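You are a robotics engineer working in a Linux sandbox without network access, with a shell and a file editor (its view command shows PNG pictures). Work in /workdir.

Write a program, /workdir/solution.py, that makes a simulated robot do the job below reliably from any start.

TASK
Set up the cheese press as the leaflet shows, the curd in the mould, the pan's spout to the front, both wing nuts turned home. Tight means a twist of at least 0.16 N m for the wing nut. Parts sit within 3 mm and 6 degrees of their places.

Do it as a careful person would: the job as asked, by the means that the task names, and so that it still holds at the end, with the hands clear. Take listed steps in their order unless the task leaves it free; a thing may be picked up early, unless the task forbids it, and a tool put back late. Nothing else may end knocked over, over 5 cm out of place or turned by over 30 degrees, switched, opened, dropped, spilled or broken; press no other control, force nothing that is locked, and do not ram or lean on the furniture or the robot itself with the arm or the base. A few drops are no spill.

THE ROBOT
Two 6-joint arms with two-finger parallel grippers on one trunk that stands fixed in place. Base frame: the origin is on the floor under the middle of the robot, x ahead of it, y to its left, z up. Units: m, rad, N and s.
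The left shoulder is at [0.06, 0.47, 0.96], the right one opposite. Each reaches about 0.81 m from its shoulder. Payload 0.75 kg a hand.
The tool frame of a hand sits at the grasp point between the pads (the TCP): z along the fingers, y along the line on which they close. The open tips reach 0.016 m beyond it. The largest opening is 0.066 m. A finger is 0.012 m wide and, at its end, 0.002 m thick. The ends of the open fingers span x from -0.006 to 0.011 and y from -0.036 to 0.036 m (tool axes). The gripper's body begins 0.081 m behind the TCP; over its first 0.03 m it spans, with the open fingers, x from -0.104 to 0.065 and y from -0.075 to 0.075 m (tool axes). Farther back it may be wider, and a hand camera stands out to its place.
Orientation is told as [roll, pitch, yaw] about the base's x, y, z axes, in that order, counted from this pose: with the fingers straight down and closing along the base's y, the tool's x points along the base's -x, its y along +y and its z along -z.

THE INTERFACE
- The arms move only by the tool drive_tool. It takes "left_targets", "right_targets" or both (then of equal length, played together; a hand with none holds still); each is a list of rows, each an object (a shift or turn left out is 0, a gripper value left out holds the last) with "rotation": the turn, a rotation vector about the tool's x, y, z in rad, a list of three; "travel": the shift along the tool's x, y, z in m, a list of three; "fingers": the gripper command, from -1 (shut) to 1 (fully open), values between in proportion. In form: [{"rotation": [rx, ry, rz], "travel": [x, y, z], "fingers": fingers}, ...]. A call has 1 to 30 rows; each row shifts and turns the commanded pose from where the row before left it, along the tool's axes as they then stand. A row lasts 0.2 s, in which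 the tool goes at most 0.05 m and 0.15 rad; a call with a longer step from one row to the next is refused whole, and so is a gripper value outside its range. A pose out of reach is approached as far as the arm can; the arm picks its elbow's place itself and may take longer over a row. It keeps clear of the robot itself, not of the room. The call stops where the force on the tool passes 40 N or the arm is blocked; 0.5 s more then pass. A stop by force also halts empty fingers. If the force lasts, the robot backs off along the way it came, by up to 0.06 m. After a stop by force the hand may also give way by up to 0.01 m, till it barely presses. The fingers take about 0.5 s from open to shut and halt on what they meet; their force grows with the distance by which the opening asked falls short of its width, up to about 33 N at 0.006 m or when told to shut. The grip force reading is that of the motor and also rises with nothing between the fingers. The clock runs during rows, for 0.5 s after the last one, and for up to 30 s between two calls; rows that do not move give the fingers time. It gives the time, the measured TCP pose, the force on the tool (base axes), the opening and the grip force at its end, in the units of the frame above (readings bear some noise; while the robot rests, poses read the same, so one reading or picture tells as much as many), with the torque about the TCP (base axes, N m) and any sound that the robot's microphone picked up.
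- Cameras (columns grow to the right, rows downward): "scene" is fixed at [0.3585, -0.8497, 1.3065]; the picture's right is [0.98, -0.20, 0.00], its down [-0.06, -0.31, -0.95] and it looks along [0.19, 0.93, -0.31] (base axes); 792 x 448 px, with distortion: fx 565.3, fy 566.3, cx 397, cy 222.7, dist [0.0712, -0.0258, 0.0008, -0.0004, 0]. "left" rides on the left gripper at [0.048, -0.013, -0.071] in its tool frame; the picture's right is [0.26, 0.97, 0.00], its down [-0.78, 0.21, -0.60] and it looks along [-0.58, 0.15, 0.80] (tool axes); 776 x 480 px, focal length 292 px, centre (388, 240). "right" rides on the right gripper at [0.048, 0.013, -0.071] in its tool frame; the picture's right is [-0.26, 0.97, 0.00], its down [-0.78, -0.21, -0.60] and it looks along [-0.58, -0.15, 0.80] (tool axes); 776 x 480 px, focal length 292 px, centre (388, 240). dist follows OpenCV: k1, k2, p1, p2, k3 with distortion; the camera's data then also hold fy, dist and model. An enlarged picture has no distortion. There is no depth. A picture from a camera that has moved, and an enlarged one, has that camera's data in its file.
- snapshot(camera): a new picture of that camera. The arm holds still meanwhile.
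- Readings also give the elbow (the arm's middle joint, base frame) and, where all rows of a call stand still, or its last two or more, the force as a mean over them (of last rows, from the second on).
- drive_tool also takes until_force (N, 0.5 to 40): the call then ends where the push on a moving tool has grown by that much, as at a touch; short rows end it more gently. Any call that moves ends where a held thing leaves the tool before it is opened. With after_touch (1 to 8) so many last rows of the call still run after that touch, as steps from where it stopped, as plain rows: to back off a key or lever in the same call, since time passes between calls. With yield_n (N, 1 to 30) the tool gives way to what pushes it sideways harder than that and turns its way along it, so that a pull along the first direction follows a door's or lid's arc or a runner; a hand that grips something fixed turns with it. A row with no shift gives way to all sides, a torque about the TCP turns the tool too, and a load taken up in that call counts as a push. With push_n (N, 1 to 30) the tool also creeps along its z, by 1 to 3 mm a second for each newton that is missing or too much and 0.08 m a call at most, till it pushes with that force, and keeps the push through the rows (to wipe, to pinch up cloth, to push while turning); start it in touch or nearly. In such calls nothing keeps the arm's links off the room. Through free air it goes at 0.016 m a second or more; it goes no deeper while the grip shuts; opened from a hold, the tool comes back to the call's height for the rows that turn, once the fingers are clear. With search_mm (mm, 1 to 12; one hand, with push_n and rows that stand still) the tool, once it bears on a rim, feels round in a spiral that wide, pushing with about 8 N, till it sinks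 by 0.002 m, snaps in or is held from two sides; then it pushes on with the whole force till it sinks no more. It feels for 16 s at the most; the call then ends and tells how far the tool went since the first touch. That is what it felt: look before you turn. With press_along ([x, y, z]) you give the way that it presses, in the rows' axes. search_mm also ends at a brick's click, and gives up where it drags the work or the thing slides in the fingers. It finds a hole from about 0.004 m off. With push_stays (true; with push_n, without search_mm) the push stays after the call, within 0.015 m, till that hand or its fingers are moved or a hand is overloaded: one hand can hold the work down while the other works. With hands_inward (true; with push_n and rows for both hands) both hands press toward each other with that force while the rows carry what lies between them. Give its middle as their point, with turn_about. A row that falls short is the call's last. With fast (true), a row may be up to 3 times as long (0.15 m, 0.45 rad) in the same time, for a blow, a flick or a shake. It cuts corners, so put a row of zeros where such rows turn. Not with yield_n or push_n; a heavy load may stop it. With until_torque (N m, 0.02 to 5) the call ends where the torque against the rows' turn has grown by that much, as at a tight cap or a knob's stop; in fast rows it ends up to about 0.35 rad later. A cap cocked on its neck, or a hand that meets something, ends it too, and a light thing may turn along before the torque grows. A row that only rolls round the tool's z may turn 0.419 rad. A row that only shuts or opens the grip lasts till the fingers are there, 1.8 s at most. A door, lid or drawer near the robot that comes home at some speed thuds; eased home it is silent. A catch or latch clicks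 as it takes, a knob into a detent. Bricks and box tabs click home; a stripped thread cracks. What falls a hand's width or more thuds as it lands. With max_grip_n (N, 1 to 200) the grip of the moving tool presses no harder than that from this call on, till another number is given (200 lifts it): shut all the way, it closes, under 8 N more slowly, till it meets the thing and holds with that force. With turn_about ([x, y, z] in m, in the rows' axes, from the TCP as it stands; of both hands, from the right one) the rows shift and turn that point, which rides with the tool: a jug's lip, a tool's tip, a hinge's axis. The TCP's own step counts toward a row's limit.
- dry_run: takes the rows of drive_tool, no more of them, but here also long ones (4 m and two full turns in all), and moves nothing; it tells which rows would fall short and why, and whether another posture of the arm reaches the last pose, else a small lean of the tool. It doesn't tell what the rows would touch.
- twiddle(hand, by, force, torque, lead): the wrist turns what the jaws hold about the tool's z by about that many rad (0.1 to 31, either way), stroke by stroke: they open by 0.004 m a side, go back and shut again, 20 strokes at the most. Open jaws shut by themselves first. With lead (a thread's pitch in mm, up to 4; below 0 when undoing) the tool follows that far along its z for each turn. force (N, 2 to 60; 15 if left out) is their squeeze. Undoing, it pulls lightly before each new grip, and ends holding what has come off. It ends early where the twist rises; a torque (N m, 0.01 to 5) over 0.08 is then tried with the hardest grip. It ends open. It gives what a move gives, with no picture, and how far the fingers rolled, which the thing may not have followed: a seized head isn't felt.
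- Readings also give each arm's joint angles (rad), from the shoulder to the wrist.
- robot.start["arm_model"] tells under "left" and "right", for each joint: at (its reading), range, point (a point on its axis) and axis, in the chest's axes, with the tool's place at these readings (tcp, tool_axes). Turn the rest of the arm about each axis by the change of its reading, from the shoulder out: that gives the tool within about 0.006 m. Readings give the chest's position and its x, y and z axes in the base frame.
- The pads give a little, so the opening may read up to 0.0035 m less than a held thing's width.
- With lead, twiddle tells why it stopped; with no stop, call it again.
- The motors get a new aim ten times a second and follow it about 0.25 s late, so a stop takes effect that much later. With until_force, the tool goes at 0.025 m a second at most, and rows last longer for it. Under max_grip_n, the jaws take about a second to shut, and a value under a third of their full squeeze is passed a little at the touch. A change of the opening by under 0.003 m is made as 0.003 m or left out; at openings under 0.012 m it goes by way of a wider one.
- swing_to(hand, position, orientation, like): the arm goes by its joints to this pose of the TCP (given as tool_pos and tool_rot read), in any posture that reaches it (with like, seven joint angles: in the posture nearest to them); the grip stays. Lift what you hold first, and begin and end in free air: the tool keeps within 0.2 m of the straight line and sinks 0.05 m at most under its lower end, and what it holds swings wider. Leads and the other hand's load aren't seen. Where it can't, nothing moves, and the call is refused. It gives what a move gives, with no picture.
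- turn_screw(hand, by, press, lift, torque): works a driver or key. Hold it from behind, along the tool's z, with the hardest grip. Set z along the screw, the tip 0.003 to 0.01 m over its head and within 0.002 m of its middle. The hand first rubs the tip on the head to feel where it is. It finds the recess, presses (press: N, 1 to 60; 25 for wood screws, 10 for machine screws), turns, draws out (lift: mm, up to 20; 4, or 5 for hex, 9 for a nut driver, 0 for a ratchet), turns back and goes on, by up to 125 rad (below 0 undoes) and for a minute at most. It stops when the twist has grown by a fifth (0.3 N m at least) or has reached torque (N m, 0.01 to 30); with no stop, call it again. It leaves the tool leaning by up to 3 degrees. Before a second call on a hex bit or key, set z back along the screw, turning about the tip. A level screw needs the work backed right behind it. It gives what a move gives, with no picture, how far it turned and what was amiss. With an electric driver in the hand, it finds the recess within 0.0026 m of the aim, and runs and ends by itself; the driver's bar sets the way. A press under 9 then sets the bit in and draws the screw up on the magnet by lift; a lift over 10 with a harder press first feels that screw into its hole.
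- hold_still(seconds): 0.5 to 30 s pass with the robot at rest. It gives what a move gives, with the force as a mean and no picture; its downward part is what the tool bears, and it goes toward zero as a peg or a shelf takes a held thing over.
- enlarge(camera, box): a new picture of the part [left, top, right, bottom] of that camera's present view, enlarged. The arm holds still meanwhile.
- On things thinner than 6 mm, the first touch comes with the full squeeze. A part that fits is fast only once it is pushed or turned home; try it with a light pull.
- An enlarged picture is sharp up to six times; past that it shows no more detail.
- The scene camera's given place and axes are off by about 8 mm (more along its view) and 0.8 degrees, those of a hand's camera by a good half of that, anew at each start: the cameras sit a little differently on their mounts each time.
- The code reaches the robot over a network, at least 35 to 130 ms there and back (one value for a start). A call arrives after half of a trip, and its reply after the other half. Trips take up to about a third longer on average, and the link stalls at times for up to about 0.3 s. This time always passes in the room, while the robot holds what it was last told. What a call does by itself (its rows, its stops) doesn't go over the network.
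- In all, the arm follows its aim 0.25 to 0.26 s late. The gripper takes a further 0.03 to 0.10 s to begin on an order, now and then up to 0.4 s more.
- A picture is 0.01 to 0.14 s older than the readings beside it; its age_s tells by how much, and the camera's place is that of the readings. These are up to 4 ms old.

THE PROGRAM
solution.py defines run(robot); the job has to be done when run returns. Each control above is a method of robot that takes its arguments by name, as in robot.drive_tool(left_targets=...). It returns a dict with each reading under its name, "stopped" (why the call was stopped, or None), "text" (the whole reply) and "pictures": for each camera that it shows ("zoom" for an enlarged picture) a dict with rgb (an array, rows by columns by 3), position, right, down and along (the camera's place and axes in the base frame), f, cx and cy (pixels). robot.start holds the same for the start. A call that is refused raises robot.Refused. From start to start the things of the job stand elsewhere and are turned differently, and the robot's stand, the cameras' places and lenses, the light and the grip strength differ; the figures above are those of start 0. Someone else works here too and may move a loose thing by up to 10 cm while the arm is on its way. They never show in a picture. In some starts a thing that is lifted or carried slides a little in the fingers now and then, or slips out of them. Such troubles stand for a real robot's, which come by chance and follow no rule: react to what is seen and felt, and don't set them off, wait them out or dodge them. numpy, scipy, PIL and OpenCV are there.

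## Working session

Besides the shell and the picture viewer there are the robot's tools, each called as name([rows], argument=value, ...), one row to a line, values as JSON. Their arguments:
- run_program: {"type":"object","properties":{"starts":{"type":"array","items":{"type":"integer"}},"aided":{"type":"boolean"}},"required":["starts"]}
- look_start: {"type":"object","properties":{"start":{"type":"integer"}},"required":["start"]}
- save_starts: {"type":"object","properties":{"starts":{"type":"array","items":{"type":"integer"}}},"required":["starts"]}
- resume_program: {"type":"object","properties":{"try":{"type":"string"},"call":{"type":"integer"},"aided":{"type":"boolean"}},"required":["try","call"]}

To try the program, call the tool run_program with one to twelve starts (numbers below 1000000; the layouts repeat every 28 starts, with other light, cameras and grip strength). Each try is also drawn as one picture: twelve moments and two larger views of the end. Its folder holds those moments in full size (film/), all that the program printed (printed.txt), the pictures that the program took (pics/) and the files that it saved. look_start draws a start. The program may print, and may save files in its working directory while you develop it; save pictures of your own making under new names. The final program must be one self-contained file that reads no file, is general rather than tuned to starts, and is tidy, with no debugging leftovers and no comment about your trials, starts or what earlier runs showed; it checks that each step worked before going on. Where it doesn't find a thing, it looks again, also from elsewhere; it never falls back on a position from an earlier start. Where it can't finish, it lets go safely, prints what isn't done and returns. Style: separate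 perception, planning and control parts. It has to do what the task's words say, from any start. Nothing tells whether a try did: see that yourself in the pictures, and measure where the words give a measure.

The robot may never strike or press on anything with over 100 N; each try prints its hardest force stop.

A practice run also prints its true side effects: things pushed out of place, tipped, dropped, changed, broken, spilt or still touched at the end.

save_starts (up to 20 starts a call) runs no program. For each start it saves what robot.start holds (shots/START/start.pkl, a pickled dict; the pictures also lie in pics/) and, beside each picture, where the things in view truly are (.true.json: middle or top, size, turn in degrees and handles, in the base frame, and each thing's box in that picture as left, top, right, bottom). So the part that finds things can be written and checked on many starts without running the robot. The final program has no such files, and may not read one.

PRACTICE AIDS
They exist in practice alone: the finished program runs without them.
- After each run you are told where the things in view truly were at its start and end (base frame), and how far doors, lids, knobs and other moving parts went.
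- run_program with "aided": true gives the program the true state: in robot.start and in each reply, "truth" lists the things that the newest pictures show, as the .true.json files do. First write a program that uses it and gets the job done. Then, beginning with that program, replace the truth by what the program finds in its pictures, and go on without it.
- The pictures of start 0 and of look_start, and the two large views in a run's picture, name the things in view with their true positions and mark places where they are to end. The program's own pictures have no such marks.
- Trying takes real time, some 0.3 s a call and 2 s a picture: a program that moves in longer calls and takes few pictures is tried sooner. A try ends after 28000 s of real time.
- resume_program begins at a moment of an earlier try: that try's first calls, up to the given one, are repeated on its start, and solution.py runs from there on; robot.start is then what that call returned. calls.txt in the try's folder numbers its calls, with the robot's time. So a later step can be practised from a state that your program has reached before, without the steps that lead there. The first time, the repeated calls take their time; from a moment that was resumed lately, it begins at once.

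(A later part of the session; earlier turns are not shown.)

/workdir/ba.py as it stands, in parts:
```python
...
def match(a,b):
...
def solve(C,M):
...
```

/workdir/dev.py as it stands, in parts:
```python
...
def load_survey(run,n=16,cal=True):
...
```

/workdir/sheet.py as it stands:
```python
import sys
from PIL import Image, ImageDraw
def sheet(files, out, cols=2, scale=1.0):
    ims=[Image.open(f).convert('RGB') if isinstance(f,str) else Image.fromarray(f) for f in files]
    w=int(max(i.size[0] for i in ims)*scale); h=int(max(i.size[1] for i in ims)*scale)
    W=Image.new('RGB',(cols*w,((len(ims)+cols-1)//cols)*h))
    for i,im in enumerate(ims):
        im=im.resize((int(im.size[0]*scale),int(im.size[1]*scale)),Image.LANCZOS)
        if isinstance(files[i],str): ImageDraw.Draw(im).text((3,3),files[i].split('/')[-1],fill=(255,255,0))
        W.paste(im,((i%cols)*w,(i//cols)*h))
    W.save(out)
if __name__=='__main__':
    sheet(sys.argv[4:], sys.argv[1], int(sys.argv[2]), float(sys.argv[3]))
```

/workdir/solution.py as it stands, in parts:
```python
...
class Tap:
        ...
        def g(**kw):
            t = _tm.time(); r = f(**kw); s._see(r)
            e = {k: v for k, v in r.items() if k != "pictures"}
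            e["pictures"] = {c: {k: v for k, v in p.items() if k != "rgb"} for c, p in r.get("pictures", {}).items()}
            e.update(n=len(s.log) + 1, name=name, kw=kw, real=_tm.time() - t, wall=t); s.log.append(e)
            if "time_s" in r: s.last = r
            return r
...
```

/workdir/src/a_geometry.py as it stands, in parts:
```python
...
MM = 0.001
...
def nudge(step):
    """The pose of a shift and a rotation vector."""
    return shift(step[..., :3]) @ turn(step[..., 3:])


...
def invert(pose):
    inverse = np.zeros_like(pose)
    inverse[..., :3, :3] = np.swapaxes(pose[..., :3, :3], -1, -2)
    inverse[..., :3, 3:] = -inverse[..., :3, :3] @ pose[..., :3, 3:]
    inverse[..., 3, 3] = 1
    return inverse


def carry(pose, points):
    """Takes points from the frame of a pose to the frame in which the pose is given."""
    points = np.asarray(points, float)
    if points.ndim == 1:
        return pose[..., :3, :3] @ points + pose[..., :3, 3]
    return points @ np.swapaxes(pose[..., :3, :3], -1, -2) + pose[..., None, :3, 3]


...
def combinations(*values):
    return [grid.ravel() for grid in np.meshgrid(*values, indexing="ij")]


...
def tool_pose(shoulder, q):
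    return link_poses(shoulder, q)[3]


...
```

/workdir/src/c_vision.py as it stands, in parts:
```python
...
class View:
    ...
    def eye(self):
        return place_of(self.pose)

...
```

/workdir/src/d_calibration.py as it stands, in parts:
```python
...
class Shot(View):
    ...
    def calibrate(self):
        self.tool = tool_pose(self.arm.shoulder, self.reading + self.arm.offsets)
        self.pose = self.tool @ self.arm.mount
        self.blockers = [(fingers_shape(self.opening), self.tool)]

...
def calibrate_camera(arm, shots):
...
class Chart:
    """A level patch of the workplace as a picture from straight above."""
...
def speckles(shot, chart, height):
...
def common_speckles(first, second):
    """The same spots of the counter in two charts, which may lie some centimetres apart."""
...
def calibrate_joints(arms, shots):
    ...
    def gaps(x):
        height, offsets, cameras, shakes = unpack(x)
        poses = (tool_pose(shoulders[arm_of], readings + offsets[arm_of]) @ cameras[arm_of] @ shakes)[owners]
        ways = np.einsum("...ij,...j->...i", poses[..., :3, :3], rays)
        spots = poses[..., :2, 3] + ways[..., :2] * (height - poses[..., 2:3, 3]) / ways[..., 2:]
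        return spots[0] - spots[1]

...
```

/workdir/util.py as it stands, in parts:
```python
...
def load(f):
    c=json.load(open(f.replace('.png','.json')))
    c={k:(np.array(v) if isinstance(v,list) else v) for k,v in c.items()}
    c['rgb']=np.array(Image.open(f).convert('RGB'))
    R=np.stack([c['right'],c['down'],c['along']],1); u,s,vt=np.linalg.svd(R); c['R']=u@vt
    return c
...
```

```bash
cd /workdir; cat > t11.py <<'EOF'
exec(open('dev.py').read())
def data(run,n):
    cf=f'runs/{run}/match.pkl'
    arms,shots,_=load_survey(run,n,cal=False)
    if os.path.exists(cf): 
        ow,ra,mo=pickle.load(open(cf,'rb'))
        for k,a in arms.items(): a.mount=mo[k]
        return arms,shots,ow,ra
    for a in arms.values(): calibrate_camera(a,[s for s in shots if s.arm is a and np.isfinite(s.reading).all()][:8])
    for s in shots: s.calibrate() if np.isfinite(s.reading).all() else 0
    chart=Chart(*WORKPLACE,1.2*MM); F=[speckles(s,chart,.91) for s in shots]; ow=[];ra=[]
    for i,j in itertools.combinations(range(len(shots)),2):
        c=common_speckles(F[i],F[j])
        if c is not None:
            c=[k[::1+len(shots)//20] for k in c]
            ow+=[(i,j)]*len(c[0]); ra.append([carry(invert(shots[k].pose),np.insert(s,2,.91,axis=1)) for k,s in zip((i,j),c)])
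    ow,ra=np.array(ow).T,np.concatenate(ra,axis=1); pickle.dump((ow,ra,{k:a.mount for k,a in arms.items()}),open(cf,'wb'))
    return arms,shots,ow,ra
for run,n in [(r,16) for r in sys.argv[1:] if r[:3]=='010']+[(r,56) for r in sys.argv[1:] if r[:3]=='006']:
    arms,shots,ow,ra=data(run,n); A=list(arms.values()); ai=np.array([A.index(s.arm) for s in shots])
    Q=np.array([s.reading for s in shots]); Sh=np.array([A[i].shoulder for i in ai]); M=np.array([A[i].mount for i in ai])
    sag=np.array([s.arm.sag(s.reading) for s in shots]); way=np.tanh(np.diff(Q,axis=0,prepend=Q[:1])/.02); N=len(shots)
    jit=np.r_[[.15*MM]*3,[.6e-3]*3]
    terms={'off':[.02,.02,.02,.06,.03,.06],'cam':[.15*MM]*3+[1.5e-3]*3,'flex':[0,.3,.3,.5,1,2],'back':[.003]*6,'gsign':[0,0,0,.003,.003,.003],'gain':[.005]*6,'foc':[.005,.002,.002,0,0,0],'sh':[.002]*3+[0,0,0]}
    def cams(p,J):
        q=Q+p['off'][ai]+p['flex'][ai]*sag+p['back'][ai]*way+p['gain'][ai]*(Q-Q.mean(0))+p['gsign'][ai]*np.tanh(sag/5e-4)
        return tool_pose(Sh+p['sh'][ai][:,:3],q)@M@nudge(p['cam'][ai])@nudge(J)
    x_start=None
    for use in ([],['flex'],['back'],['gsign'],['gain'],['foc'],['sh']):
        keys=['off','cam']+use; sp=np.r_[.03,np.concatenate([np.tile(terms[k],2) for k in keys])]; ng=len(sp)
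        def gaps(x,J):
            x=x*sp; p={k:np.zeros((2,6)) for k in terms}; p.update(zip(keys,x[1:].reshape(-1,2,6)))
            P=cams(p,J*jit)[ow]; f=p['foc'][ai][ow]; r=ra.copy(); r[...,:2]=r[...,:2]*(1+f[...,:1])+f[...,1:3]*r[...,2:]
            w=np.einsum('...ij,...j->...i',P[...,:3,:3],r); return P[...,:2,3]+w[...,:2]*(.91+x[0]-P[...,2:3,3])/w[...,2:]
        x=np.zeros(ng); J=np.zeros((N,6)); tols=[40,10,4,2,1,.6,.6,.6]
        if x_start is not None: x[:25]=x_start[0]; J=x_start[1].copy(); tols=[.6,.6]
        import scipy.sparse as ss
        for tol in np.array(tols)*MM:
            s0=gaps(x,J); g=s0[0]-s0[1]; w=np.repeat(1/(1+(g**2).sum(1)/tol**2)/tol,2); m=len(g)
            S=np.zeros((m,2,ng+6*N))
            for k in range(ng):
                if sp[k]: d=gaps(x+1e-3*np.eye(ng)[k],J)-s0; S[:,:,k]=(d[0]-d[1])*1e3
            for k in range(6):
                d=(gaps(x,J+1e-3*np.eye(6)[k])-s0)*1e3; S[np.arange(m),:,ng+6*ow[0]+k]=d[0]; S[np.arange(m),:,ng+6*ow[1]+k]=-d[1]
            S=ss.csr_matrix(S.reshape(2*m,-1)*w[:,None]); z=np.r_[x,J.ravel()]; z-=np.linalg.solve((S.T@S).toarray()+np.eye(len(z)),S.T@(g.ravel()*w)+z); x,J=z[:ng],z[ng:].reshape(-1,6)
        if x_start is None: x_start=(x.copy(),J.copy())
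        print(run,use,'cost %.0f'%((z**2).sum()),'h %.4f'%(.91+x[0]*.03),'J',J.std(0),((x*sp)[25:]*(1 if use==['flex'] else 1e3)).round(1))
EOF
python3 t11.py 010_start{0,3,4} 006_start{3,7} 2>&1 | tail -40
```

```text
010_start0 [] cost 90 h 0.9148 J [0.64 0.44 0.88 1.13 1.39 0.7 ] []
010_start0 ['flex'] cost 81 h 0.9146 J [0.54 0.4  0.77 1.18 1.18 0.81] [ 0.   0.1 -0.3  0.3  1.   1.2  0.  -0.1  0.2 -0.  -0.2 -0.8]
010_start0 ['back'] cost 61 h 0.9148 J [0.55 0.5  0.62 0.84 1.08 0.63] [ 0.1 -0.3 -0.3  0.   1.5 -0.4 -0.1 -0.   0.3  0.1 -0.7  0.3]
010_start0 ['gsign'] cost 78 h 0.9146 J [0.45 0.46 0.92 1.24 0.92 0.83] [ 0.   0.   0.   1.4  2.9  1.3  0.   0.   0.  -0.3 -1.3 -0.8]
010_start0 ['gain'] cost 78 h 0.9147 J [0.53 0.42 0.74 1.05 1.25 0.86] [ 1.6  2.2  0.7 -1.   0.2 -0.1  0.2 -0.8  0.9 -0.1 -1.   0.4]
010_start0 ['foc'] cost 83 h 0.9146 J [0.58 0.46 0.86 1.11 1.37 0.72] [-0.7  0.9  0.2  0.   0.   0.  -0.8 -0.5  0.4  0.   0.   0. ]
010_start0 ['sh'] cost 89 h 0.9148 J [0.66 0.44 0.84 1.09 1.42 0.73] [-0.1  0.1  0.2  0.   0.   0.   0.1 -0.1 -0.3  0.   0.   0. ]
010_start3 [] cost 107 h 0.9160 J [0.66 0.4  1.03 1.   1.43 0.92] []
010_start3 ['flex'] cost 94 h 0.9159 J [0.62 0.35 0.85 1.02 1.26 0.75] [ 0.   0.1 -0.5  0.3  1.2 -0.   0.  -0.  -0.1 -0.2  0.3 -0.3]
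010_start3 ['back'] cost 97 h 0.9161 J [0.67 0.57 0.94 0.9  1.31 0.95] [-0.1 -0.6 -0.6 -0.4  1.  -0.3  0.2 -0.1 -0.2  0.4 -0.6  0. ]
010_start3 ['gsign'] cost 94 h 0.9159 J [0.51 0.37 1.04 1.08 1.11 0.77] [ 0.   0.   0.   1.5  5.7  0.1  0.   0.   0.  -0.9  0.7 -0.4]
010_start3 ['gain'] cost 95 h 0.9160 J [0.66 0.4  0.79 1.03 1.34 0.9 ] [ 0.5  0.1 -2.3 -2.  -1.3 -0.2  0.3 -1.9 -2.2  1.1 -1.5  0.1]
010_start3 ['foc'] cost 103 h 0.9159 J [0.66 0.42 1.15 1.   1.45 0.86] [-1.7  0.4  0.3  0.   0.   0.  -0.4 -0.2  0.4  0.   0.   0. ]
010_start3 ['sh'] cost 107 h 0.9156 J [0.68 0.41 1.04 1.01 1.45 0.91] [ 0.1 -0.6 -0.3  0.   0.   0.  -0.1  0.6  0.3  0.   0.   0. ]
010_start4 [] cost 243 h 0.9160 J [1.11 0.76 1.41 1.53 2.5  1.26] []
010_start4 ['flex'] cost 237 h 0.9161 J [1.04 0.77 1.39 1.59 2.3  1.32] [ 0.   0.2 -0.3  0.1  0.7  0.7  0.   0.   0.2 -0.2 -0.6 -0.7]
010_start4 ['back'] cost 192 h 0.9159 J [1.06 0.83 1.24 1.27 2.12 1.28] [-0.3 -0.4 -0.5 -0.3  0.5 -0.7 -0.2  0.7  0.5  0.4 -1.6  0.2]
010_start4 ['gsign'] cost 226 h 0.9162 J [0.92 0.82 1.55 1.69 1.98 1.34] [ 0.   0.   0.   0.5  3.9  0.6  0.   0.   0.  -1.7 -5.4 -1.3]
010_start4 ['gain'] cost 224 h 0.9163 J [0.89 0.79 1.39 1.53 2.21 1.47] [ 0.4  1.7 -1.5 -0.4 -0.5 -0.2 -1.  -1.8 -1.9  0.8 -1.1  0.4]
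010_start4 ['foc'] cost 235 h 0.9160 J [1.09 0.78 1.45 1.53 2.47 1.24] [-1.1  0.4  0.6  0.   0.   0.   0.5  0.4  0.5  0.   0.   0. ]
010_start4 ['sh'] cost 227 h 0.9151 J [0.99 0.7  1.43 1.53 2.42 1.25] [ 0.3 -1.2 -0.1  0.   0.   0.  -0.3  1.2  0.   0.   0.   0. ]
006_start3 [] cost 102 h 0.9145 J [0.42 0.41 0.54 0.45 0.54 0.69] []
006_start3 ['flex'] cost 98 h 0.9146 J [0.41 0.38 0.54 0.43 0.54 0.69] [ 0.   0.   0.2  0.2  0.1 -0.7  0.  -0.  -0.2 -0.  -0.1 -0.1]
006_start3 ['back'] cost 90 h 0.9146 J [0.38 0.4  0.53 0.43 0.47 0.66] [ 0.1 -0.4 -0.3 -0.1 -0.4 -0.6 -0.1 -0.  -0.1 -0.1  0.1  0. ]
006_start3 ['gsign'] cost 98 h 0.9145 J [0.41 0.38 0.55 0.43 0.54 0.69] [ 0.   0.   0.   0.2  0.3 -0.4  0.   0.   0.  -0.  -0.2 -0.1]
006_start3 ['gain'] cost 96 h 0.9148 J [0.38 0.39 0.54 0.44 0.51 0.69] [ 0.9  0.5 -0.  -2.1 -1.2 -0.1  0.1 -0.5 -1.1  0.4  0.2  0. ]
006_start3 ['foc'] cost 98 h 0.9145 J [0.41 0.4  0.54 0.45 0.52 0.7 ] [-0.4 -0.5  0.6  0.   0.   0.  -0.9 -0.1 -0.2  0.   0.   0. ]
006_start3 ['sh'] cost 103 h 0.9144 J [0.41 0.42 0.54 0.46 0.53 0.71] [ 0.1 -0.2  0.2  0.   0.   0.  -0.1  0.2 -0.2  0.   0.   0. ]
006_start7 [] cost 529 h 0.9132 J [0.82 1.3  0.92 1.51 1.23 1.46] []
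006_start7 ['flex'] cost 513 h 0.9135 J [0.79 1.23 0.98 1.46 1.26 1.44] [ 0.   0.1  0.2  0.9  0.5 -0.8  0.   0.1  0.2  0.  -0.7 -0.6]
006_start7 ['back'] cost 493 h 0.9134 J [0.87 1.21 0.92 1.43 1.21 1.41] [-0.3 -0.4 -0.5 -0.7 -0.6 -0.7 -0.3 -0.  -0.1 -0.3  0.3 -0.7]
006_start7 ['gsign'] cost 533 h 0.9133 J [0.84 1.26 0.98 1.49 1.3  1.46] [ 0.   0.   0.   0.7  0.3 -0.5  0.   0.   0.   0.1 -0.4 -0.4]
006_start7 ['gain'] cost 506 h 0.9142 J [0.82 1.23 0.94 1.43 1.24 1.43] [-0.3 -0.4 -1.9 -9.  -2.9 -0.4  0.1  0.2 -3.6 -1.  -0.4 -0.4]
006_start7 ['foc'] cost 534 h 0.9132 J [0.8  1.29 0.99 1.5  1.23 1.51] [ 2.2 -0.4  1.5  0.   0.   0.  -0.3 -0.4 -1.3  0.   0.   0. ]
006_start7 ['sh'] cost 549 h 0.9133 J [0.82 1.31 0.97 1.52 1.25 1.51] [ 0.   0.  -0.3  0.   0.   0.  -0.  -0.   0.3  0.   0.   0. ]
```

```bash
cd /workdir && ls -la . src exp runs && cat mk.sh && cat src/a_geometry.py
```

```text
.:
total 208
drwxr-xr-x  9 agent agent  4096 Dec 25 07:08 .
drwxr-xr-x 22 root  root   4096 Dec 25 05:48 ..
drwxr-xr-x  2 agent agent  4096 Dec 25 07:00 __pycache__
-rw-r--r--  1 agent agent  4660 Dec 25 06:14 ba.py
-rw-r--r--  1 agent agent  4109 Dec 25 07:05 dev.py
drwxr-xr-x  2 agent agent  4096 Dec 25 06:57 exp
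-rw-r--r--  1 agent agent   922 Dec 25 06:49 m1.py
-rw-r--r--  1 agent agent  2885 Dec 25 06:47 m2.py
-rw-r--r--  1 agent agent  2638 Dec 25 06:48 m3.py
-rw-r--r--  1 agent agent  1515 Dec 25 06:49 m4.py
-rwxr-xr-x  1 agent agent   232 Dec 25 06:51 mk.sh
drwxr-xr-x  2 agent agent  4096 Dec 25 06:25 pics
drwxr-xr-x 18 agent agent  4096 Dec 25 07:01 runs
-rw-r--r--  1 agent agent   716 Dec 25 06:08 sheet.py
drwxr-xr-x 30 agent agent  4096 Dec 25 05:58 shots
-rw-r--r--  1 agent agent 28738 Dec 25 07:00 solution.py
drwxr-xr-x  2 agent agent  4096 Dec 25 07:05 src
drwxr-xr-x  3 agent agent  4096 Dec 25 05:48 start0
-rw-r--r--  1 agent agent  2888 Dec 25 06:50 sv.py
-rw-r--r--  1 agent agent   915 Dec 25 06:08 t1.py
-rw-r--r--  1 agent agent   657 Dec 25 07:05 t10.py
-rw-r--r--  1 agent agent  3514 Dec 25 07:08 t11.py
-rw-r--r--  1 agent agent   404 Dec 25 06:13 t2.py
-rw-r--r--  1 agent agent  2157 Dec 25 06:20 t3.py
-rw-r--r--  1 agent agent  1152 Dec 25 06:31 t4.py
-rw-r--r--  1 agent agent  1011 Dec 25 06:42 t5.py
-rw-r--r--  1 agent agent  1584 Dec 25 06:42 t6.py
-rw-r--r--  1 agent agent   816 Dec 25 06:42 t7.py
-rw-r--r--  1 agent agent   953 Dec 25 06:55 t8.py
-rw-r--r--  1 agent agent   508 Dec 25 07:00 t9.py
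-rw-r--r--  1 agent agent 41817 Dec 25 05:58 truth_all.txt
-rw-r--r--  1 agent agent   579 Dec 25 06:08 util.py

exp:
total 36
drwxr-xr-x 2 agent agent 4096 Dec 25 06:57 .
drwxr-xr-x 9 agent agent 4096 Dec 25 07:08 ..
-rw-r--r-- 1 agent agent 1626 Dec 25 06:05 e1.py
-rw-r--r-- 1 agent agent 1328 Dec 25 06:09 e2.py
-rw-r--r-- 1 agent agent 2599 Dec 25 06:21 e3.py
-rw-r--r-- 1 agent agent 1008 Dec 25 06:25 e4.py
-rw-r--r-- 1 agent agent 1214 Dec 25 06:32 e5.py
-rw-r--r-- 1 agent agent 1516 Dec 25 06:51 e6.py
-rw-r--r-- 1 agent agent  965 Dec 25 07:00 e7.py

runs:
total 72
drwxr-xr-x 18 agent agent 4096 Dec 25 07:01 .
drwxr-xr-x  9 agent agent 4096 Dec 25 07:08 ..
drwxr-xr-x  4 agent agent 4096 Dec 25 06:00 003_start3
drwxr-xr-x  3 agent agent 4096 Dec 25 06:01 004_start8
drwxr-xr-x  4 agent agent 4096 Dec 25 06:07 005_start3
drwxr-xr-x  4 agent agent 4096 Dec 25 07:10 006_start3
drwxr-xr-x  4 agent agent 4096 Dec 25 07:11 006_start7
drwxr-xr-x  4 agent agent 4096 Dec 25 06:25 007_start3
drwxr-xr-x  4 agent agent 4096 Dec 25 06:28 008_start3
drwxr-xr-x  4 agent agent 4096 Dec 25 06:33 009_start3
drwxr-xr-x  4 agent agent 4096 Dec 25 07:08 010_start0
drwxr-xr-x  4 agent agent 4096 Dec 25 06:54 010_start1
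drwxr-xr-x  4 agent agent 4096 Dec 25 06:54 010_start2
drwxr-xr-x  4 agent agent 4096 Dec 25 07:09 010_start3
drwxr-xr-x  4 agent agent 4096 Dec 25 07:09 010_start4
drwxr-xr-x  4 agent agent 4096 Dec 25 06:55 010_start5
drwxr-xr-x  4 agent agent 4096 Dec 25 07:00 011_start3
drwxr-xr-x  4 agent agent 4096 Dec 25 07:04 012_start3

src:
total 60
drwxr-xr-x 2 agent agent  4096 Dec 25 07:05 .
drwxr-xr-x 9 agent agent  4096 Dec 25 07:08 ..
-rw-r--r-- 1 agent agent 11720 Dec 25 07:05 a_geometry.py
-rw-r--r-- 1 agent agent  1993 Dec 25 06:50 b_models.py
-rw-r--r-- 1 agent agent  7586 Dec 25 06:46 c_vision.py
-rw-r--r-- 1 agent agent  7146 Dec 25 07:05 d_calibration.py
-rw-r--r-- 1 agent agent  5926 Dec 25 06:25 kin0.py
-rw-r--r-- 1 agent agent  5576 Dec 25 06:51 m_control.py
-rw-r--r-- 1 agent agent   951 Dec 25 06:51 tap.txt
#!/bin/bash
# mk.sh [experiment]: builds solution.py
cd /workdir
if [ -n "$1" ]; then cat src/[a-z]_*.py src/tap.txt $1 > solution.py; else cat src/[a-z]_*.py > solution.py; fi
python3 -m py_compile solution.py && wc -l solution.py
"""Sets up the cheese press as its leaflet shows.

The file has these parts:
  GEOMETRY    poses, the arms' kinematics and the shapes of the hand and of the parts
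  PERCEPTION  calibration of the arms and cameras, finding and measuring the parts
  PLANNING    grasps, regrasps, free paths and a working place for the press
  CONTROL     precise moves of the soft arms
  THE JOB     the leaflet's steps, each checked before the next

Lengths are in metres, but in millimetres in the tables of shapes. A pose is a 4 x 4 matrix.
"""
import copy
import functools
import itertools
import math
from dataclasses import dataclass, field

import cv2
import numpy as np
from numpy.linalg import norm
from scipy.optimize import least_squares
from scipy.spatial import ConvexHull
from scipy.spatial.distance import cdist
from scipy.spatial.transform import Rotation

# ======================================================================================
# GEOMETRY
# ======================================================================================

MM = 0.001
DEG = math.pi / 180
X, Y, Z = np.eye(3)
HOME = np.eye(4)


class Trouble(Exception):
    """A step did not work."""


def unit(v):
    return v / np.maximum(norm(v, axis=-1, keepdims=True), 1e-12)


def wrap(angle, period=2 * math.pi):
    return (angle + period / 2) % period - period / 2


def shift(offset):
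    offset = np.asarray(offset, float)
    pose = np.tile(HOME, offset.shape[:-1] + (1, 1))
    pose[..., :3, 3] = offset
    return pose


def turn(axis, angle=1.0):
    vector = np.asarray(angle, float)[..., None] * axis
    pose = np.tile(HOME, vector.shape[:-1] + (1, 1))
    pose[..., :3, :3] = Rotation.from_rotvec(vector.reshape(-1, 3)).as_matrix().reshape(pose[..., :3, :3].shape)
    return pose


def nudge(step):
    """The pose of a shift and a rotation vector."""
    return shift(step[..., :3]) @ turn(step[..., 3:])


def difference(a, b):
    """The shift and the rotation vector that lead from pose a to pose b, in the axes of a."""
    step = invert(a) @ b
    spin = Rotation.from_matrix(step[..., :3, :3].reshape(-1, 3, 3)).as_rotvec()
    return np.concatenate([step[..., :3, 3], spin.reshape(step.shape[:-2] + (3,))], -1)


def invert(pose):
    inverse = np.zeros_like(pose)
    inverse[..., :3, :3] = np.swapaxes(pose[..., :3, :3], -1, -2)
    inverse[..., :3, 3:] = -inverse[..., :3, :3] @ pose[..., :3, 3:]
    inverse[..., 3, 3] = 1
    return inverse


def carry(pose, points):
    """Takes points from the frame of a pose to the frame in which the pose is given."""
    points = np.asarray(points, float)
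    if points.ndim == 1:
        return pose[..., :3, :3] @ points + pose[..., :3, 3]
    return points @ np.swapaxes(pose[..., :3, :3], -1, -2) + pose[..., None, :3, 3]


def place_of(pose):
    return pose[..., :3, 3]


def heading(pose, axis=0):
    return np.arctan2(pose[..., 1, axis], pose[..., 0, axis])


def slant(pose):
    """The angle between the z axis of a pose and the vertical."""
    return np.arccos(np.clip(pose[..., 2, 2], -1, 1))


def leaning(azimuth, lean, spin=0.0):
    """A hand whose fingers point down, lean toward an azimuth and are spun about their length."""
    return turn(Z, azimuth) @ turn(Y, math.pi - np.asarray(lean)) @ turn(Z, spin)


def combinations(*values):
    return [grid.ravel() for grid in np.meshgrid(*values, indexing="ij")]


def circle(count):
    return np.arange(count) * 2 * math.pi / count


# ---- Kinematics: waist, shoulder, elbow, forearm roll, wrist bend, wrist roll ----------

UPPER_ARM = np.array([0.05955, 0.0, 0.3])
FOREARM = 0.3
WRIST_TO_TCP = 0.1997
JOINT_RANGE = np.array([[-3.054, -1.815, 0.035, -3.054, -1.832, -3.054],
                        [3.054, 1.221, 3.106, 3.054, 2.199, 3.054]])


def link_poses(shoulder, q):
    """The poses of the upper arm, the forearm, the wrist and the tool."""
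    upper = shift(shoulder) @ turn(Z, q[..., 0]) @ turn(Y, q[..., 1])
    fore = upper @ shift(UPPER_ARM) @ turn(Y, q[..., 2])
    wrist = fore @ shift(FOREARM * Z) @ turn(Z, q[..., 3]) @ turn(Y, q[..., 4])
    return upper, fore, wrist, wrist @ turn(Z, q[..., 5]) @ shift(WRIST_TO_TCP * Z)


def tool_pose(shoulder, q):
    return link_poses(shoulder, q)[3]


def joint_angles(shoulder, tool):
    """The posture with the elbow up that gives a tool pose; NaN where it is out of reach."""
    wrist = place_of(tool) - WRIST_TO_TCP * tool[..., :3, 2] - shoulder
    upper, crook = norm(UPPER_ARM), math.atan2(UPPER_ARM[0], UPPER_ARM[2])
    cosine = ((wrist ** 2).sum(-1) - upper ** 2 - FOREARM ** 2) / (2 * upper * FOREARM)
    bend = np.arccos(np.clip(cosine, -1, 1))
    waist = np.arctan2(wrist[..., 1], wrist[..., 0])
    lift = (np.arctan2(norm(wrist[..., :2], axis=-1), wrist[..., 2]) - crook
            - np.arctan2(FOREARM * np.sin(bend), upper + FOREARM * np.cos(bend)))
    rest = invert(turn(Z, waist) @ turn(Y, lift + bend + crook)) @ tool
    q = np.stack([waist, lift, bend + crook, np.arctan2(rest[..., 1, 2], rest[..., 0, 2]),
                  slant(rest), np.arctan2(rest[..., 2, 1], -rest[..., 2, 0])], -1)
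    return np.where((abs(cosine) < 1)[..., None], q, np.nan)


# ---- Solids: each tells its edges, what it hides and how far points are from it --------

def along_lines(starts, ends, step):
    """Points along line segments, and the direction at each."""
    counts = np.maximum(1, np.round(norm(ends - starts, axis=1) / step)).astype(int)
    line = np.repeat(np.arange(len(starts)), counts)
    share = (np.arange(len(line)) - np.repeat(np.cumsum(counts) - counts, counts) + 0.5) / counts[line]
    return starts[line] + share[:, None] * (ends - starts)[line], unit(ends - starts)[line]


def along_ring(radius, centre, step):
    angle = circle(max(12, round(2 * math.pi * radius / step)))
    outward = np.stack([np.cos(angle), np.sin(angle), 0 * angle], 1)
    return centre + radius * outward, np.cross(Z, outward)


def joined(pieces):
    return tuple(np.concatenate(column) for column in zip(*pieces))


class Lathe:
    """A solid turned about an upright axis; the profile lists (r, z) anticlockwise."""

    def __init__(self, profile, at=(0, 0, 0)):
        self.a = np.array(profile, float) * MM
        self.b = np.roll(self.a, -1, axis=0)
        self.at = np.array(at, float) * MM
        self.corners = np.concatenate([along_ring(r, self.at + z * Z, 1)[0] for r, z in self.a])

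    def edges(self, eye, step):
        pieces = [along_ring(r, self.at + z * Z, step) for r, z in self.a if r > 0]
        eye = eye - self.at
        for (r0, z0), (r1, z1) in zip(self.a, self.b):
            if z1 - z0 > 2 * MM and r0 + r1 > 0:
                cosine = (r0 + (r1 - r0) * (eye[2] - z0) / (z1 - z0)) / max(norm(eye[:2]), 1e-9)
                if abs(cosine) < 1:
                    angle = math.atan2(eye[1], eye[0]) + np.array([-1, 1]) * math.acos(cosine)
                    out = np.stack([np.cos(angle), np.sin(angle), 0 * angle], 1)
                    pieces.append(along_lines(self.at + r0 * out + z0 * Z, self.at + r1 * out + z1 * Z, step))
        return joined(pieces)

    def entry(self, eye, rays):
        """The multiple of each ray at which it first meets the solid."""
        eye = eye - self.at
        (r0, z0), (r1, z1) = self.a.T[:, :, None], self.b.T[:, :, None]
        rise, flare = np.where(z1 == z0, 1e-7, z1 - z0), r1 - r0
        u0, u1 = r0 * rise + flare * (eye[2] - z0), flare * rays[:, 2]
        a = rise ** 2 * (rays[:, :2] ** 2).sum(1) - u1 ** 2
        b = rise ** 2 * (rays[:, :2] @ eye[:2]) - u0 * u1
        c = rise ** 2 * (eye[:2] @ eye[:2]) - u0 ** 2
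        with np.errstate(all="ignore"):
            t = (np.array([-1, 1])[:, None, None] * np.sqrt(b * b - a * c) - b) / a
            t = np.where(z1 == z0, (z0 - eye[2]) / rays[:, 2], t)
            r = np.hypot(eye[0] + t * rays[:, 0], eye[1] + t * rays[:, 1])
            share = ((r - r0) * flare + (eye[2] + t * rays[:, 2] - z0) * rise) / (flare ** 2 + rise ** 2)
            return np.where((t > 0) & (share >= 0) & (share <= 1) & (r0 + r1 > 0), t, np.inf).min((0, 1))

    def distance(self, points):
        points = points - self.at
        r, z = np.hypot(points[:, 0], points[:, 1]), points[:, 2]
        nearest, inside = np.full(len(r), np.inf), np.zeros(len(r), bool)
        for (r0, z0), (r1, z1) in zip(self.a, self.b):
            if r0 + r1 > 0:
                dr, dz = r1 - r0, z1 - z0
                share = np.clip(((r - r0) * dr + (z - z0) * dz) / (dr * dr + dz * dz), 0, 1)
                nearest = np.minimum(nearest, np.hypot(r - r0 - share * dr, z - z0 - share * dz))
                if dz:
                    inside ^= ((z0 > z) != (z1 > z)) & (r < r0 + dr * (z - z0) / dz)
        return np.where(inside, -nearest, nearest)


class Hull:
    """A convex solid round the given corners."""

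    def __init__(self, corners):
        self.corners = np.array(corners, float) * MM
        hull = ConvexHull(self.corners)
        self.planes = np.unique(hull.equations.round(7), axis=0)
        ends, normals = [], []
        for face, neighbours in enumerate(hull.neighbors):
            for corner, other in enumerate(neighbours):
                pair = hull.equations[[face, other], :3]
                if other > face and pair[0] @ pair[1] < 0.9999:
                    ends.append(self.corners[np.delete(hull.simplices[face], corner)])
                    normals.append(pair)
        self.ends, self.normals = np.array(ends), np.array(normals)
        self.sharp = (self.normals[:, 0] * self.normals[:, 1]).sum(1) < math.cos(50 * DEG)

    def edges(self, eye, step):
        facing = np.einsum("efi,ei->ef", self.normals, eye - self.ends[:, 0]) > 0
        shown = (facing[:, 0] != facing[:, 1]) | (facing[:, 0] & self.sharp)
        return along_lines(self.ends[shown, 0], self.ends[shown, 1], step)

    def entry(self, eye, rays):
        speed = self.planes[:, :3] @ rays.T
        t = -(self.planes @ np.append(eye, 1))[:, None] / np.where(speed == 0, 1e-12, speed)
        first, last = np.where(speed < 0, t, 0).max(0), np.where(speed >= 0, t, np.inf).min(0)
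        return np.where(first < last, first, np.inf)

    def distance(self, points):
        return (self.planes[:, :3] @ points.T + self.planes[:, 3:]).max(0)


def box(xs, ys, zs):
    return Hull(list(itertools.product(xs, ys, zs)))


def slab(length, width, z0, z1, rounding):
    arc = [(length / 2 - rounding * (1 - math.cos(a)), width / 2 - rounding * (1 - math.sin(a)))
           for a in np.linspace(0, math.pi / 2, 4)]
    return Hull([(x * i, y * j, z) for x, y in arc for i in (-1, 1) for j in (-1, 1) for z in (z0, z1)])


class Shape:
    """Solids that make one body, with the rims of drilled holes as (radius, x, y, z)."""

    def __init__(self, *solids, holes=()):
        self.solids, self.holes = solids, np.array(holes, float) * MM
        self.corners = np.concatenate([solid.corners for solid in solids])
        self.low, self.high = self.corners.min(0), self.corners.max(0)
        self.centre = (self.low + self.high) / 2
        self.radius = norm(self.corners - self.centre, axis=1).max()

    def edges(self, eye, step):
        return joined([solid.edges(eye, step) for solid in self.solids]
                      + [along_ring(hole[0], hole[1:], step) for hole in self.holes])

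    def entry(self, eye, rays):
        first = np.full(len(rays), np.inf)
        near = norm(np.cross(unit(rays), self.centre - eye), axis=1) < self.radius
        if near.any():
            first[near] = np.min([solid.entry(eye, rays[near]) for solid in self.solids], 0)
        return first

    def distance(self, points):
        return np.min([solid.distance(points) for solid in self.solids], 0)
```

```bash
cd /workdir && cat src/b_models.py src/c_vision.py
```

```text
# ---- The hand, in the tool frame --------------------------------------------------------

FULL_OPENING = 0.066
CAMERA_MOUNT = {"left": nudge(np.array([0.04806, -0.01282, -0.07036, -0.54401, -0.4187, 1.26392])),
                "right": nudge(np.array([0.04806, 0.01274, -0.07101, -0.44755, -0.5824, 1.75929]))}
FINGER_TIP = np.array([3.9, 0, 16.1]) * MM

# A finger's corners as (x, distance out from the jaw, z).
FINGER_BLADE = ([(x, out, 16.1) for x in (-1.1, 8.9) for out in (0, 2)]
                + [(x, out, -40) for x in (-21.3, 19.6) for out in (5.6, 26.2)])
FINGER_ROOT = [(x, out, z) for x, z in ((-21, -38), (19, -38), (-28, -62), (31, -52), (22, -84), (-26, -84))
               for out in (5, 33)]
FINGER_EDGES = np.array([[(8.59, 2.05, 16.1), (18.04, 21.88, -30)], [(8.9, 0, 16.1), (17.53, 5.05, -30)],
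                         [(-1.12, 0, 16.06), (-21.27, 5.52, -40)], [(8.9, 0, 16.1), (-1.12, 0, 16.06)],
                         [(2.35, 1.88, -1.25), (7.74, 5.05, -30)], [(2.35, 1.88, -1.25), (-11.16, 5.52, -40)]])
HAND_BODY = [box((-30, 28), (-75, 75), (-110, -81)), box((-105, -45), (-23, 23), (-132, -81)),
             box((42, 65), (-26, 26), (-100, -72)), box((-45, 30), (-30, 30), (-200, -110))]


def both_fingers(corners, opening):
    return [(np.array(corners) + [0, opening / MM / 2, 0]) * [1, side, 1] for side in (1, -1)]


@functools.lru_cache(64)
def fingers_shape(opening):
    return Shape(*[Hull(corners) for piece in (FINGER_BLADE, FINGER_ROOT) for corners in both_fingers(piece, opening)])


class FingerEdges:
    """The sharp edges of the open fingers, which the hand's camera always sees."""
    centre, radius = np.array([0, 0, -0.01]), 0.04

    def __init__(self, opening):
        self.lines = np.concatenate(both_fingers(FINGER_EDGES, opening)) * MM

    def edges(self, _eye, step):
        return along_lines(self.lines[:, 0], self.lines[:, 1], step)

    @staticmethod
    def entry(_eye, rays):
        return np.full(len(rays), np.inf)


# ======================================================================================
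# PERCEPTION
# ======================================================================================

class View:
    """A picture and the pose of the camera that took it."""

    def __init__(self, picture, pose):
        self.rgb = np.ascontiguousarray(picture["rgb"], np.uint8)
        self.focal, self.centre = picture["f"], np.array([picture["cx"], picture["cy"]]) - PIXEL_CENTRE
        self.size = np.array(self.rgb.shape[1::-1])
        self.pose = pose
        self.blockers = []
        self._blurred = {}

    @property
    def eye(self):
        return place_of(self.pose)

    def project(self, points):
        local = carry(invert(self.pose), points)
        depth = np.maximum(local[..., 2], 1e-3)
        return local[..., :2] / depth[..., None] * self.focal + self.centre, depth

    def rays(self, pixels):
        flat = (pixels - self.centre) / self.focal
        return np.concatenate([flat, np.ones_like(flat[..., :1])], -1) @ self.pose[:3, :3].T

    def on_level(self, pixels, height):
        rays = self.rays(pixels)
        return self.eye + rays * (height - self.eye[2]) / np.minimum(rays[..., 2:], -1e-3)

    def frames(self, pixels, margin=2):
        return ((pixels >= margin) & (pixels < self.size - 1 - margin)).all(-1)

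    def shows(self, points, bodies=()):
        """Which points lie in the picture with neither the fingers nor a body in front."""
        shown = self.frames(self.project(points)[0])
        for shape, pose in itertools.chain(self.blockers, bodies):
            if shown.any():
                eye = carry(invert(pose), self.eye)
                rays = (points[shown] - self.eye) @ pose[:3, :3]
                shown[shown] = shape.entry(eye, rays) > 1 - 0.6 * MM / norm(rays, axis=1)
        return shown

    def tones(self, pixels, blur=1.0):
        """Log brightness and two log colour ratios at a table of pixels."""
        level = max(0, round(2 * math.log2(blur)))
        if level not in self._blurred:
            mix = np.float32([[0.2, 0.3, 0.1], [1.5, -1.5, 0], [0, 1.2, -1.2]])
            tones = cv2.transform(np.log(self.rgb.astype(np.float32) + 20), mix)
            self._blurred[level] = cv2.GaussianBlur(tones, (0, 0), 0.7 * 2 ** (level / 2))
        return cv2.remap(self._blurred[level], pixels.astype(np.float32), None, cv2.INTER_LINEAR,
                         borderMode=cv2.BORDER_REPLICATE)


PIXEL_CENTRE = 0.5


# ---- Fitting a shape's edges to pictures ----------------------------------------------

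@dataclass
class EdgeTrace:
    """Contrast across the expected edges of a body, sampled along their normals."""
    gain: np.ndarray
    stride: np.ndarray
    contrast: np.ndarray
    weight: np.ndarray

    SAMPLES = 9

    def peaks(self):
        """Where contrast peaks (in strides off the expected edge), and how strongly."""
        before, here, after = self.contrast[:, :-2], self.contrast[:, 1:-1], self.contrast[:, 2:]
        peak = (here > before) & (here >= after)
        offset = np.where(peak, 0.5 * (before - after) / np.minimum(before - 2 * here + after, -1e-9), 0)
        return np.arange(1 - self.SAMPLES, self.SAMPLES) + offset, peak * here ** 2 / (here ** 2 + 0.05 ** 2)


def visible_edges(view, shape, pose, others=(), step=None):
    points, directions = shape.edges(carry(invert(pose), view.eye), step or shape.radius / 20)
    points, directions = carry(pose, points), directions @ pose[:3, :3].T
    shown = view.shows(points, [(shape, pose), *others])
    return points[shown], directions[shown]


def trace_edges(view, points, directions, pivot, reach):
    pixels, depth = view.project(points)
    tangent = view.project(points + 0.1 * MM * directions)[0] - pixels
    weight = np.minimum(1, norm(tangent, axis=1) * depth / (0.1 * MM * view.focal))
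    tangent = unit(tangent)
    normal = tangent[:, ::-1] * [1, -1]
    stride = max(0.7, reach * view.focal / np.median(depth) / (EdgeTrace.SAMPLES - 1))
    across = np.arange(-EdgeTrace.SAMPLES - 1, EdgeTrace.SAMPLES + 2) * stride
    table = pixels[:, None] + across[:, None] * normal[:, None]
    left, middle, right = (view.tones(table + k * max(1.5, stride) * tangent[:, None], stride) for k in (-1, 0, 1))
    mean = (left + middle + right) / 3
    contrast = norm(mean[:, 2:] - mean[:, :-2], axis=2) - 0.5 * norm(left - right, axis=2)[:, 1:-1]
    local = np.c_[normal * view.focal, -(normal * (pixels - view.centre)).sum(1)] / depth[:, None]
    pull = local @ view.pose[:3, :3].T / stride
    gain = np.c_[pull, np.cross(points - place_of(pivot), pull)].reshape(-1, 2, 3) @ pivot[:3, :3]
    return EdgeTrace(gain.reshape(-1, 6), stride * depth / view.focal, np.maximum(contrast, 0), weight)


def trace_body(views, shape, pose, pivot, reach, others=(), step=None):
    traces = []
    for view in views:
        points, directions = visible_edges(view, shape, pose, others, step)
        if len(points) > 5:
            traces.append(vars(trace_edges(view, points, directions, pivot, reach)).values())
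    return EdgeTrace(*joined(traces)) if traces else None


def matched_edges(trace, step, tolerance):
    """For each point the offset of the most likely edge, and the trust in it."""
    offsets, strength = trace.peaks()
    likelihood = strength * np.exp(-0.5 * ((offsets - (trace.gain @ step)[:, None]) / tolerance) ** 2)
    best = likelihood.argmax(1)[:, None]
    return np.take_along_axis(offsets, best, 1)[:, 0], np.take_along_axis(likelihood, best, 1)[:, 0] * trace.weight


def best_jump(trace, spread):
    """The one of many trial steps that lays the most edges on contrast."""
    limit = np.minimum(2.5 * spread, (trace.SAMPLES - 1) / np.maximum(np.percentile(abs(trace.gain), 90, axis=0), 1e-9))
    trials = np.random.default_rng(0).uniform(-1, 1, (1200, 6)) * limit
    trials[:400] *= np.linspace(0, 1, 400)[:, None]
    keep = slice(None, None, 1 + len(trace.gain) // 600)
    worth = np.pad(trace.contrast[keep] / (trace.contrast[keep] + 0.1) * trace.weight[keep, None], ((0, 0), (1, 1)))
    column = np.clip(np.rint(trials @ trace.gain[keep].T) + trace.SAMPLES + 1, 0, worth.shape[1] - 1).astype(int)
    return trials[worth[np.arange(len(worth)), column].sum(1).argmax()]


def fit_pose(views, shape, pose, spread, reaches, pivot=None, others=()):
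    """Moves a body until its edges lie on those in the pictures.

    The spread tells how far off the pose may be along and about the axes of the pivot; the reaches how
    far edges are looked for, round by round. Returns the pose and the share of edges that were found.
    """
    pivot = shift(carry(pose, shape.centre)) if pivot is None else pivot
    spread, held = np.maximum(spread, 1e-6), invert(pivot) @ pose
    total, support = np.zeros(6), 0.0
    for number, reach in enumerate(reaches):
        moved = pivot @ nudge(total)
        trace = trace_body(views, shape, moved @ held, moved, reach, others)
        if trace is None:
            return pose, 0.0
        step = best_jump(trace, spread) if number == 0 else np.zeros(6)
        for tolerance in (2.5, 2.0, 1.5, 1.2, 1.0):
            offset, trust = matched_edges(trace, step, tolerance)
            weighted = trace.gain.T * trust * 60 / len(trust)
            step = np.linalg.solve(weighted @ trace.gain + np.diag(spread ** -2), weighted @ offset - total / spread ** 2)
        total = difference(pivot, moved @ nudge(step))
        support = matched_edges(trace, step, 1.2)[1].sum() / trace.weight.sum()
    return pivot @ nudge(total) @ held, support
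```

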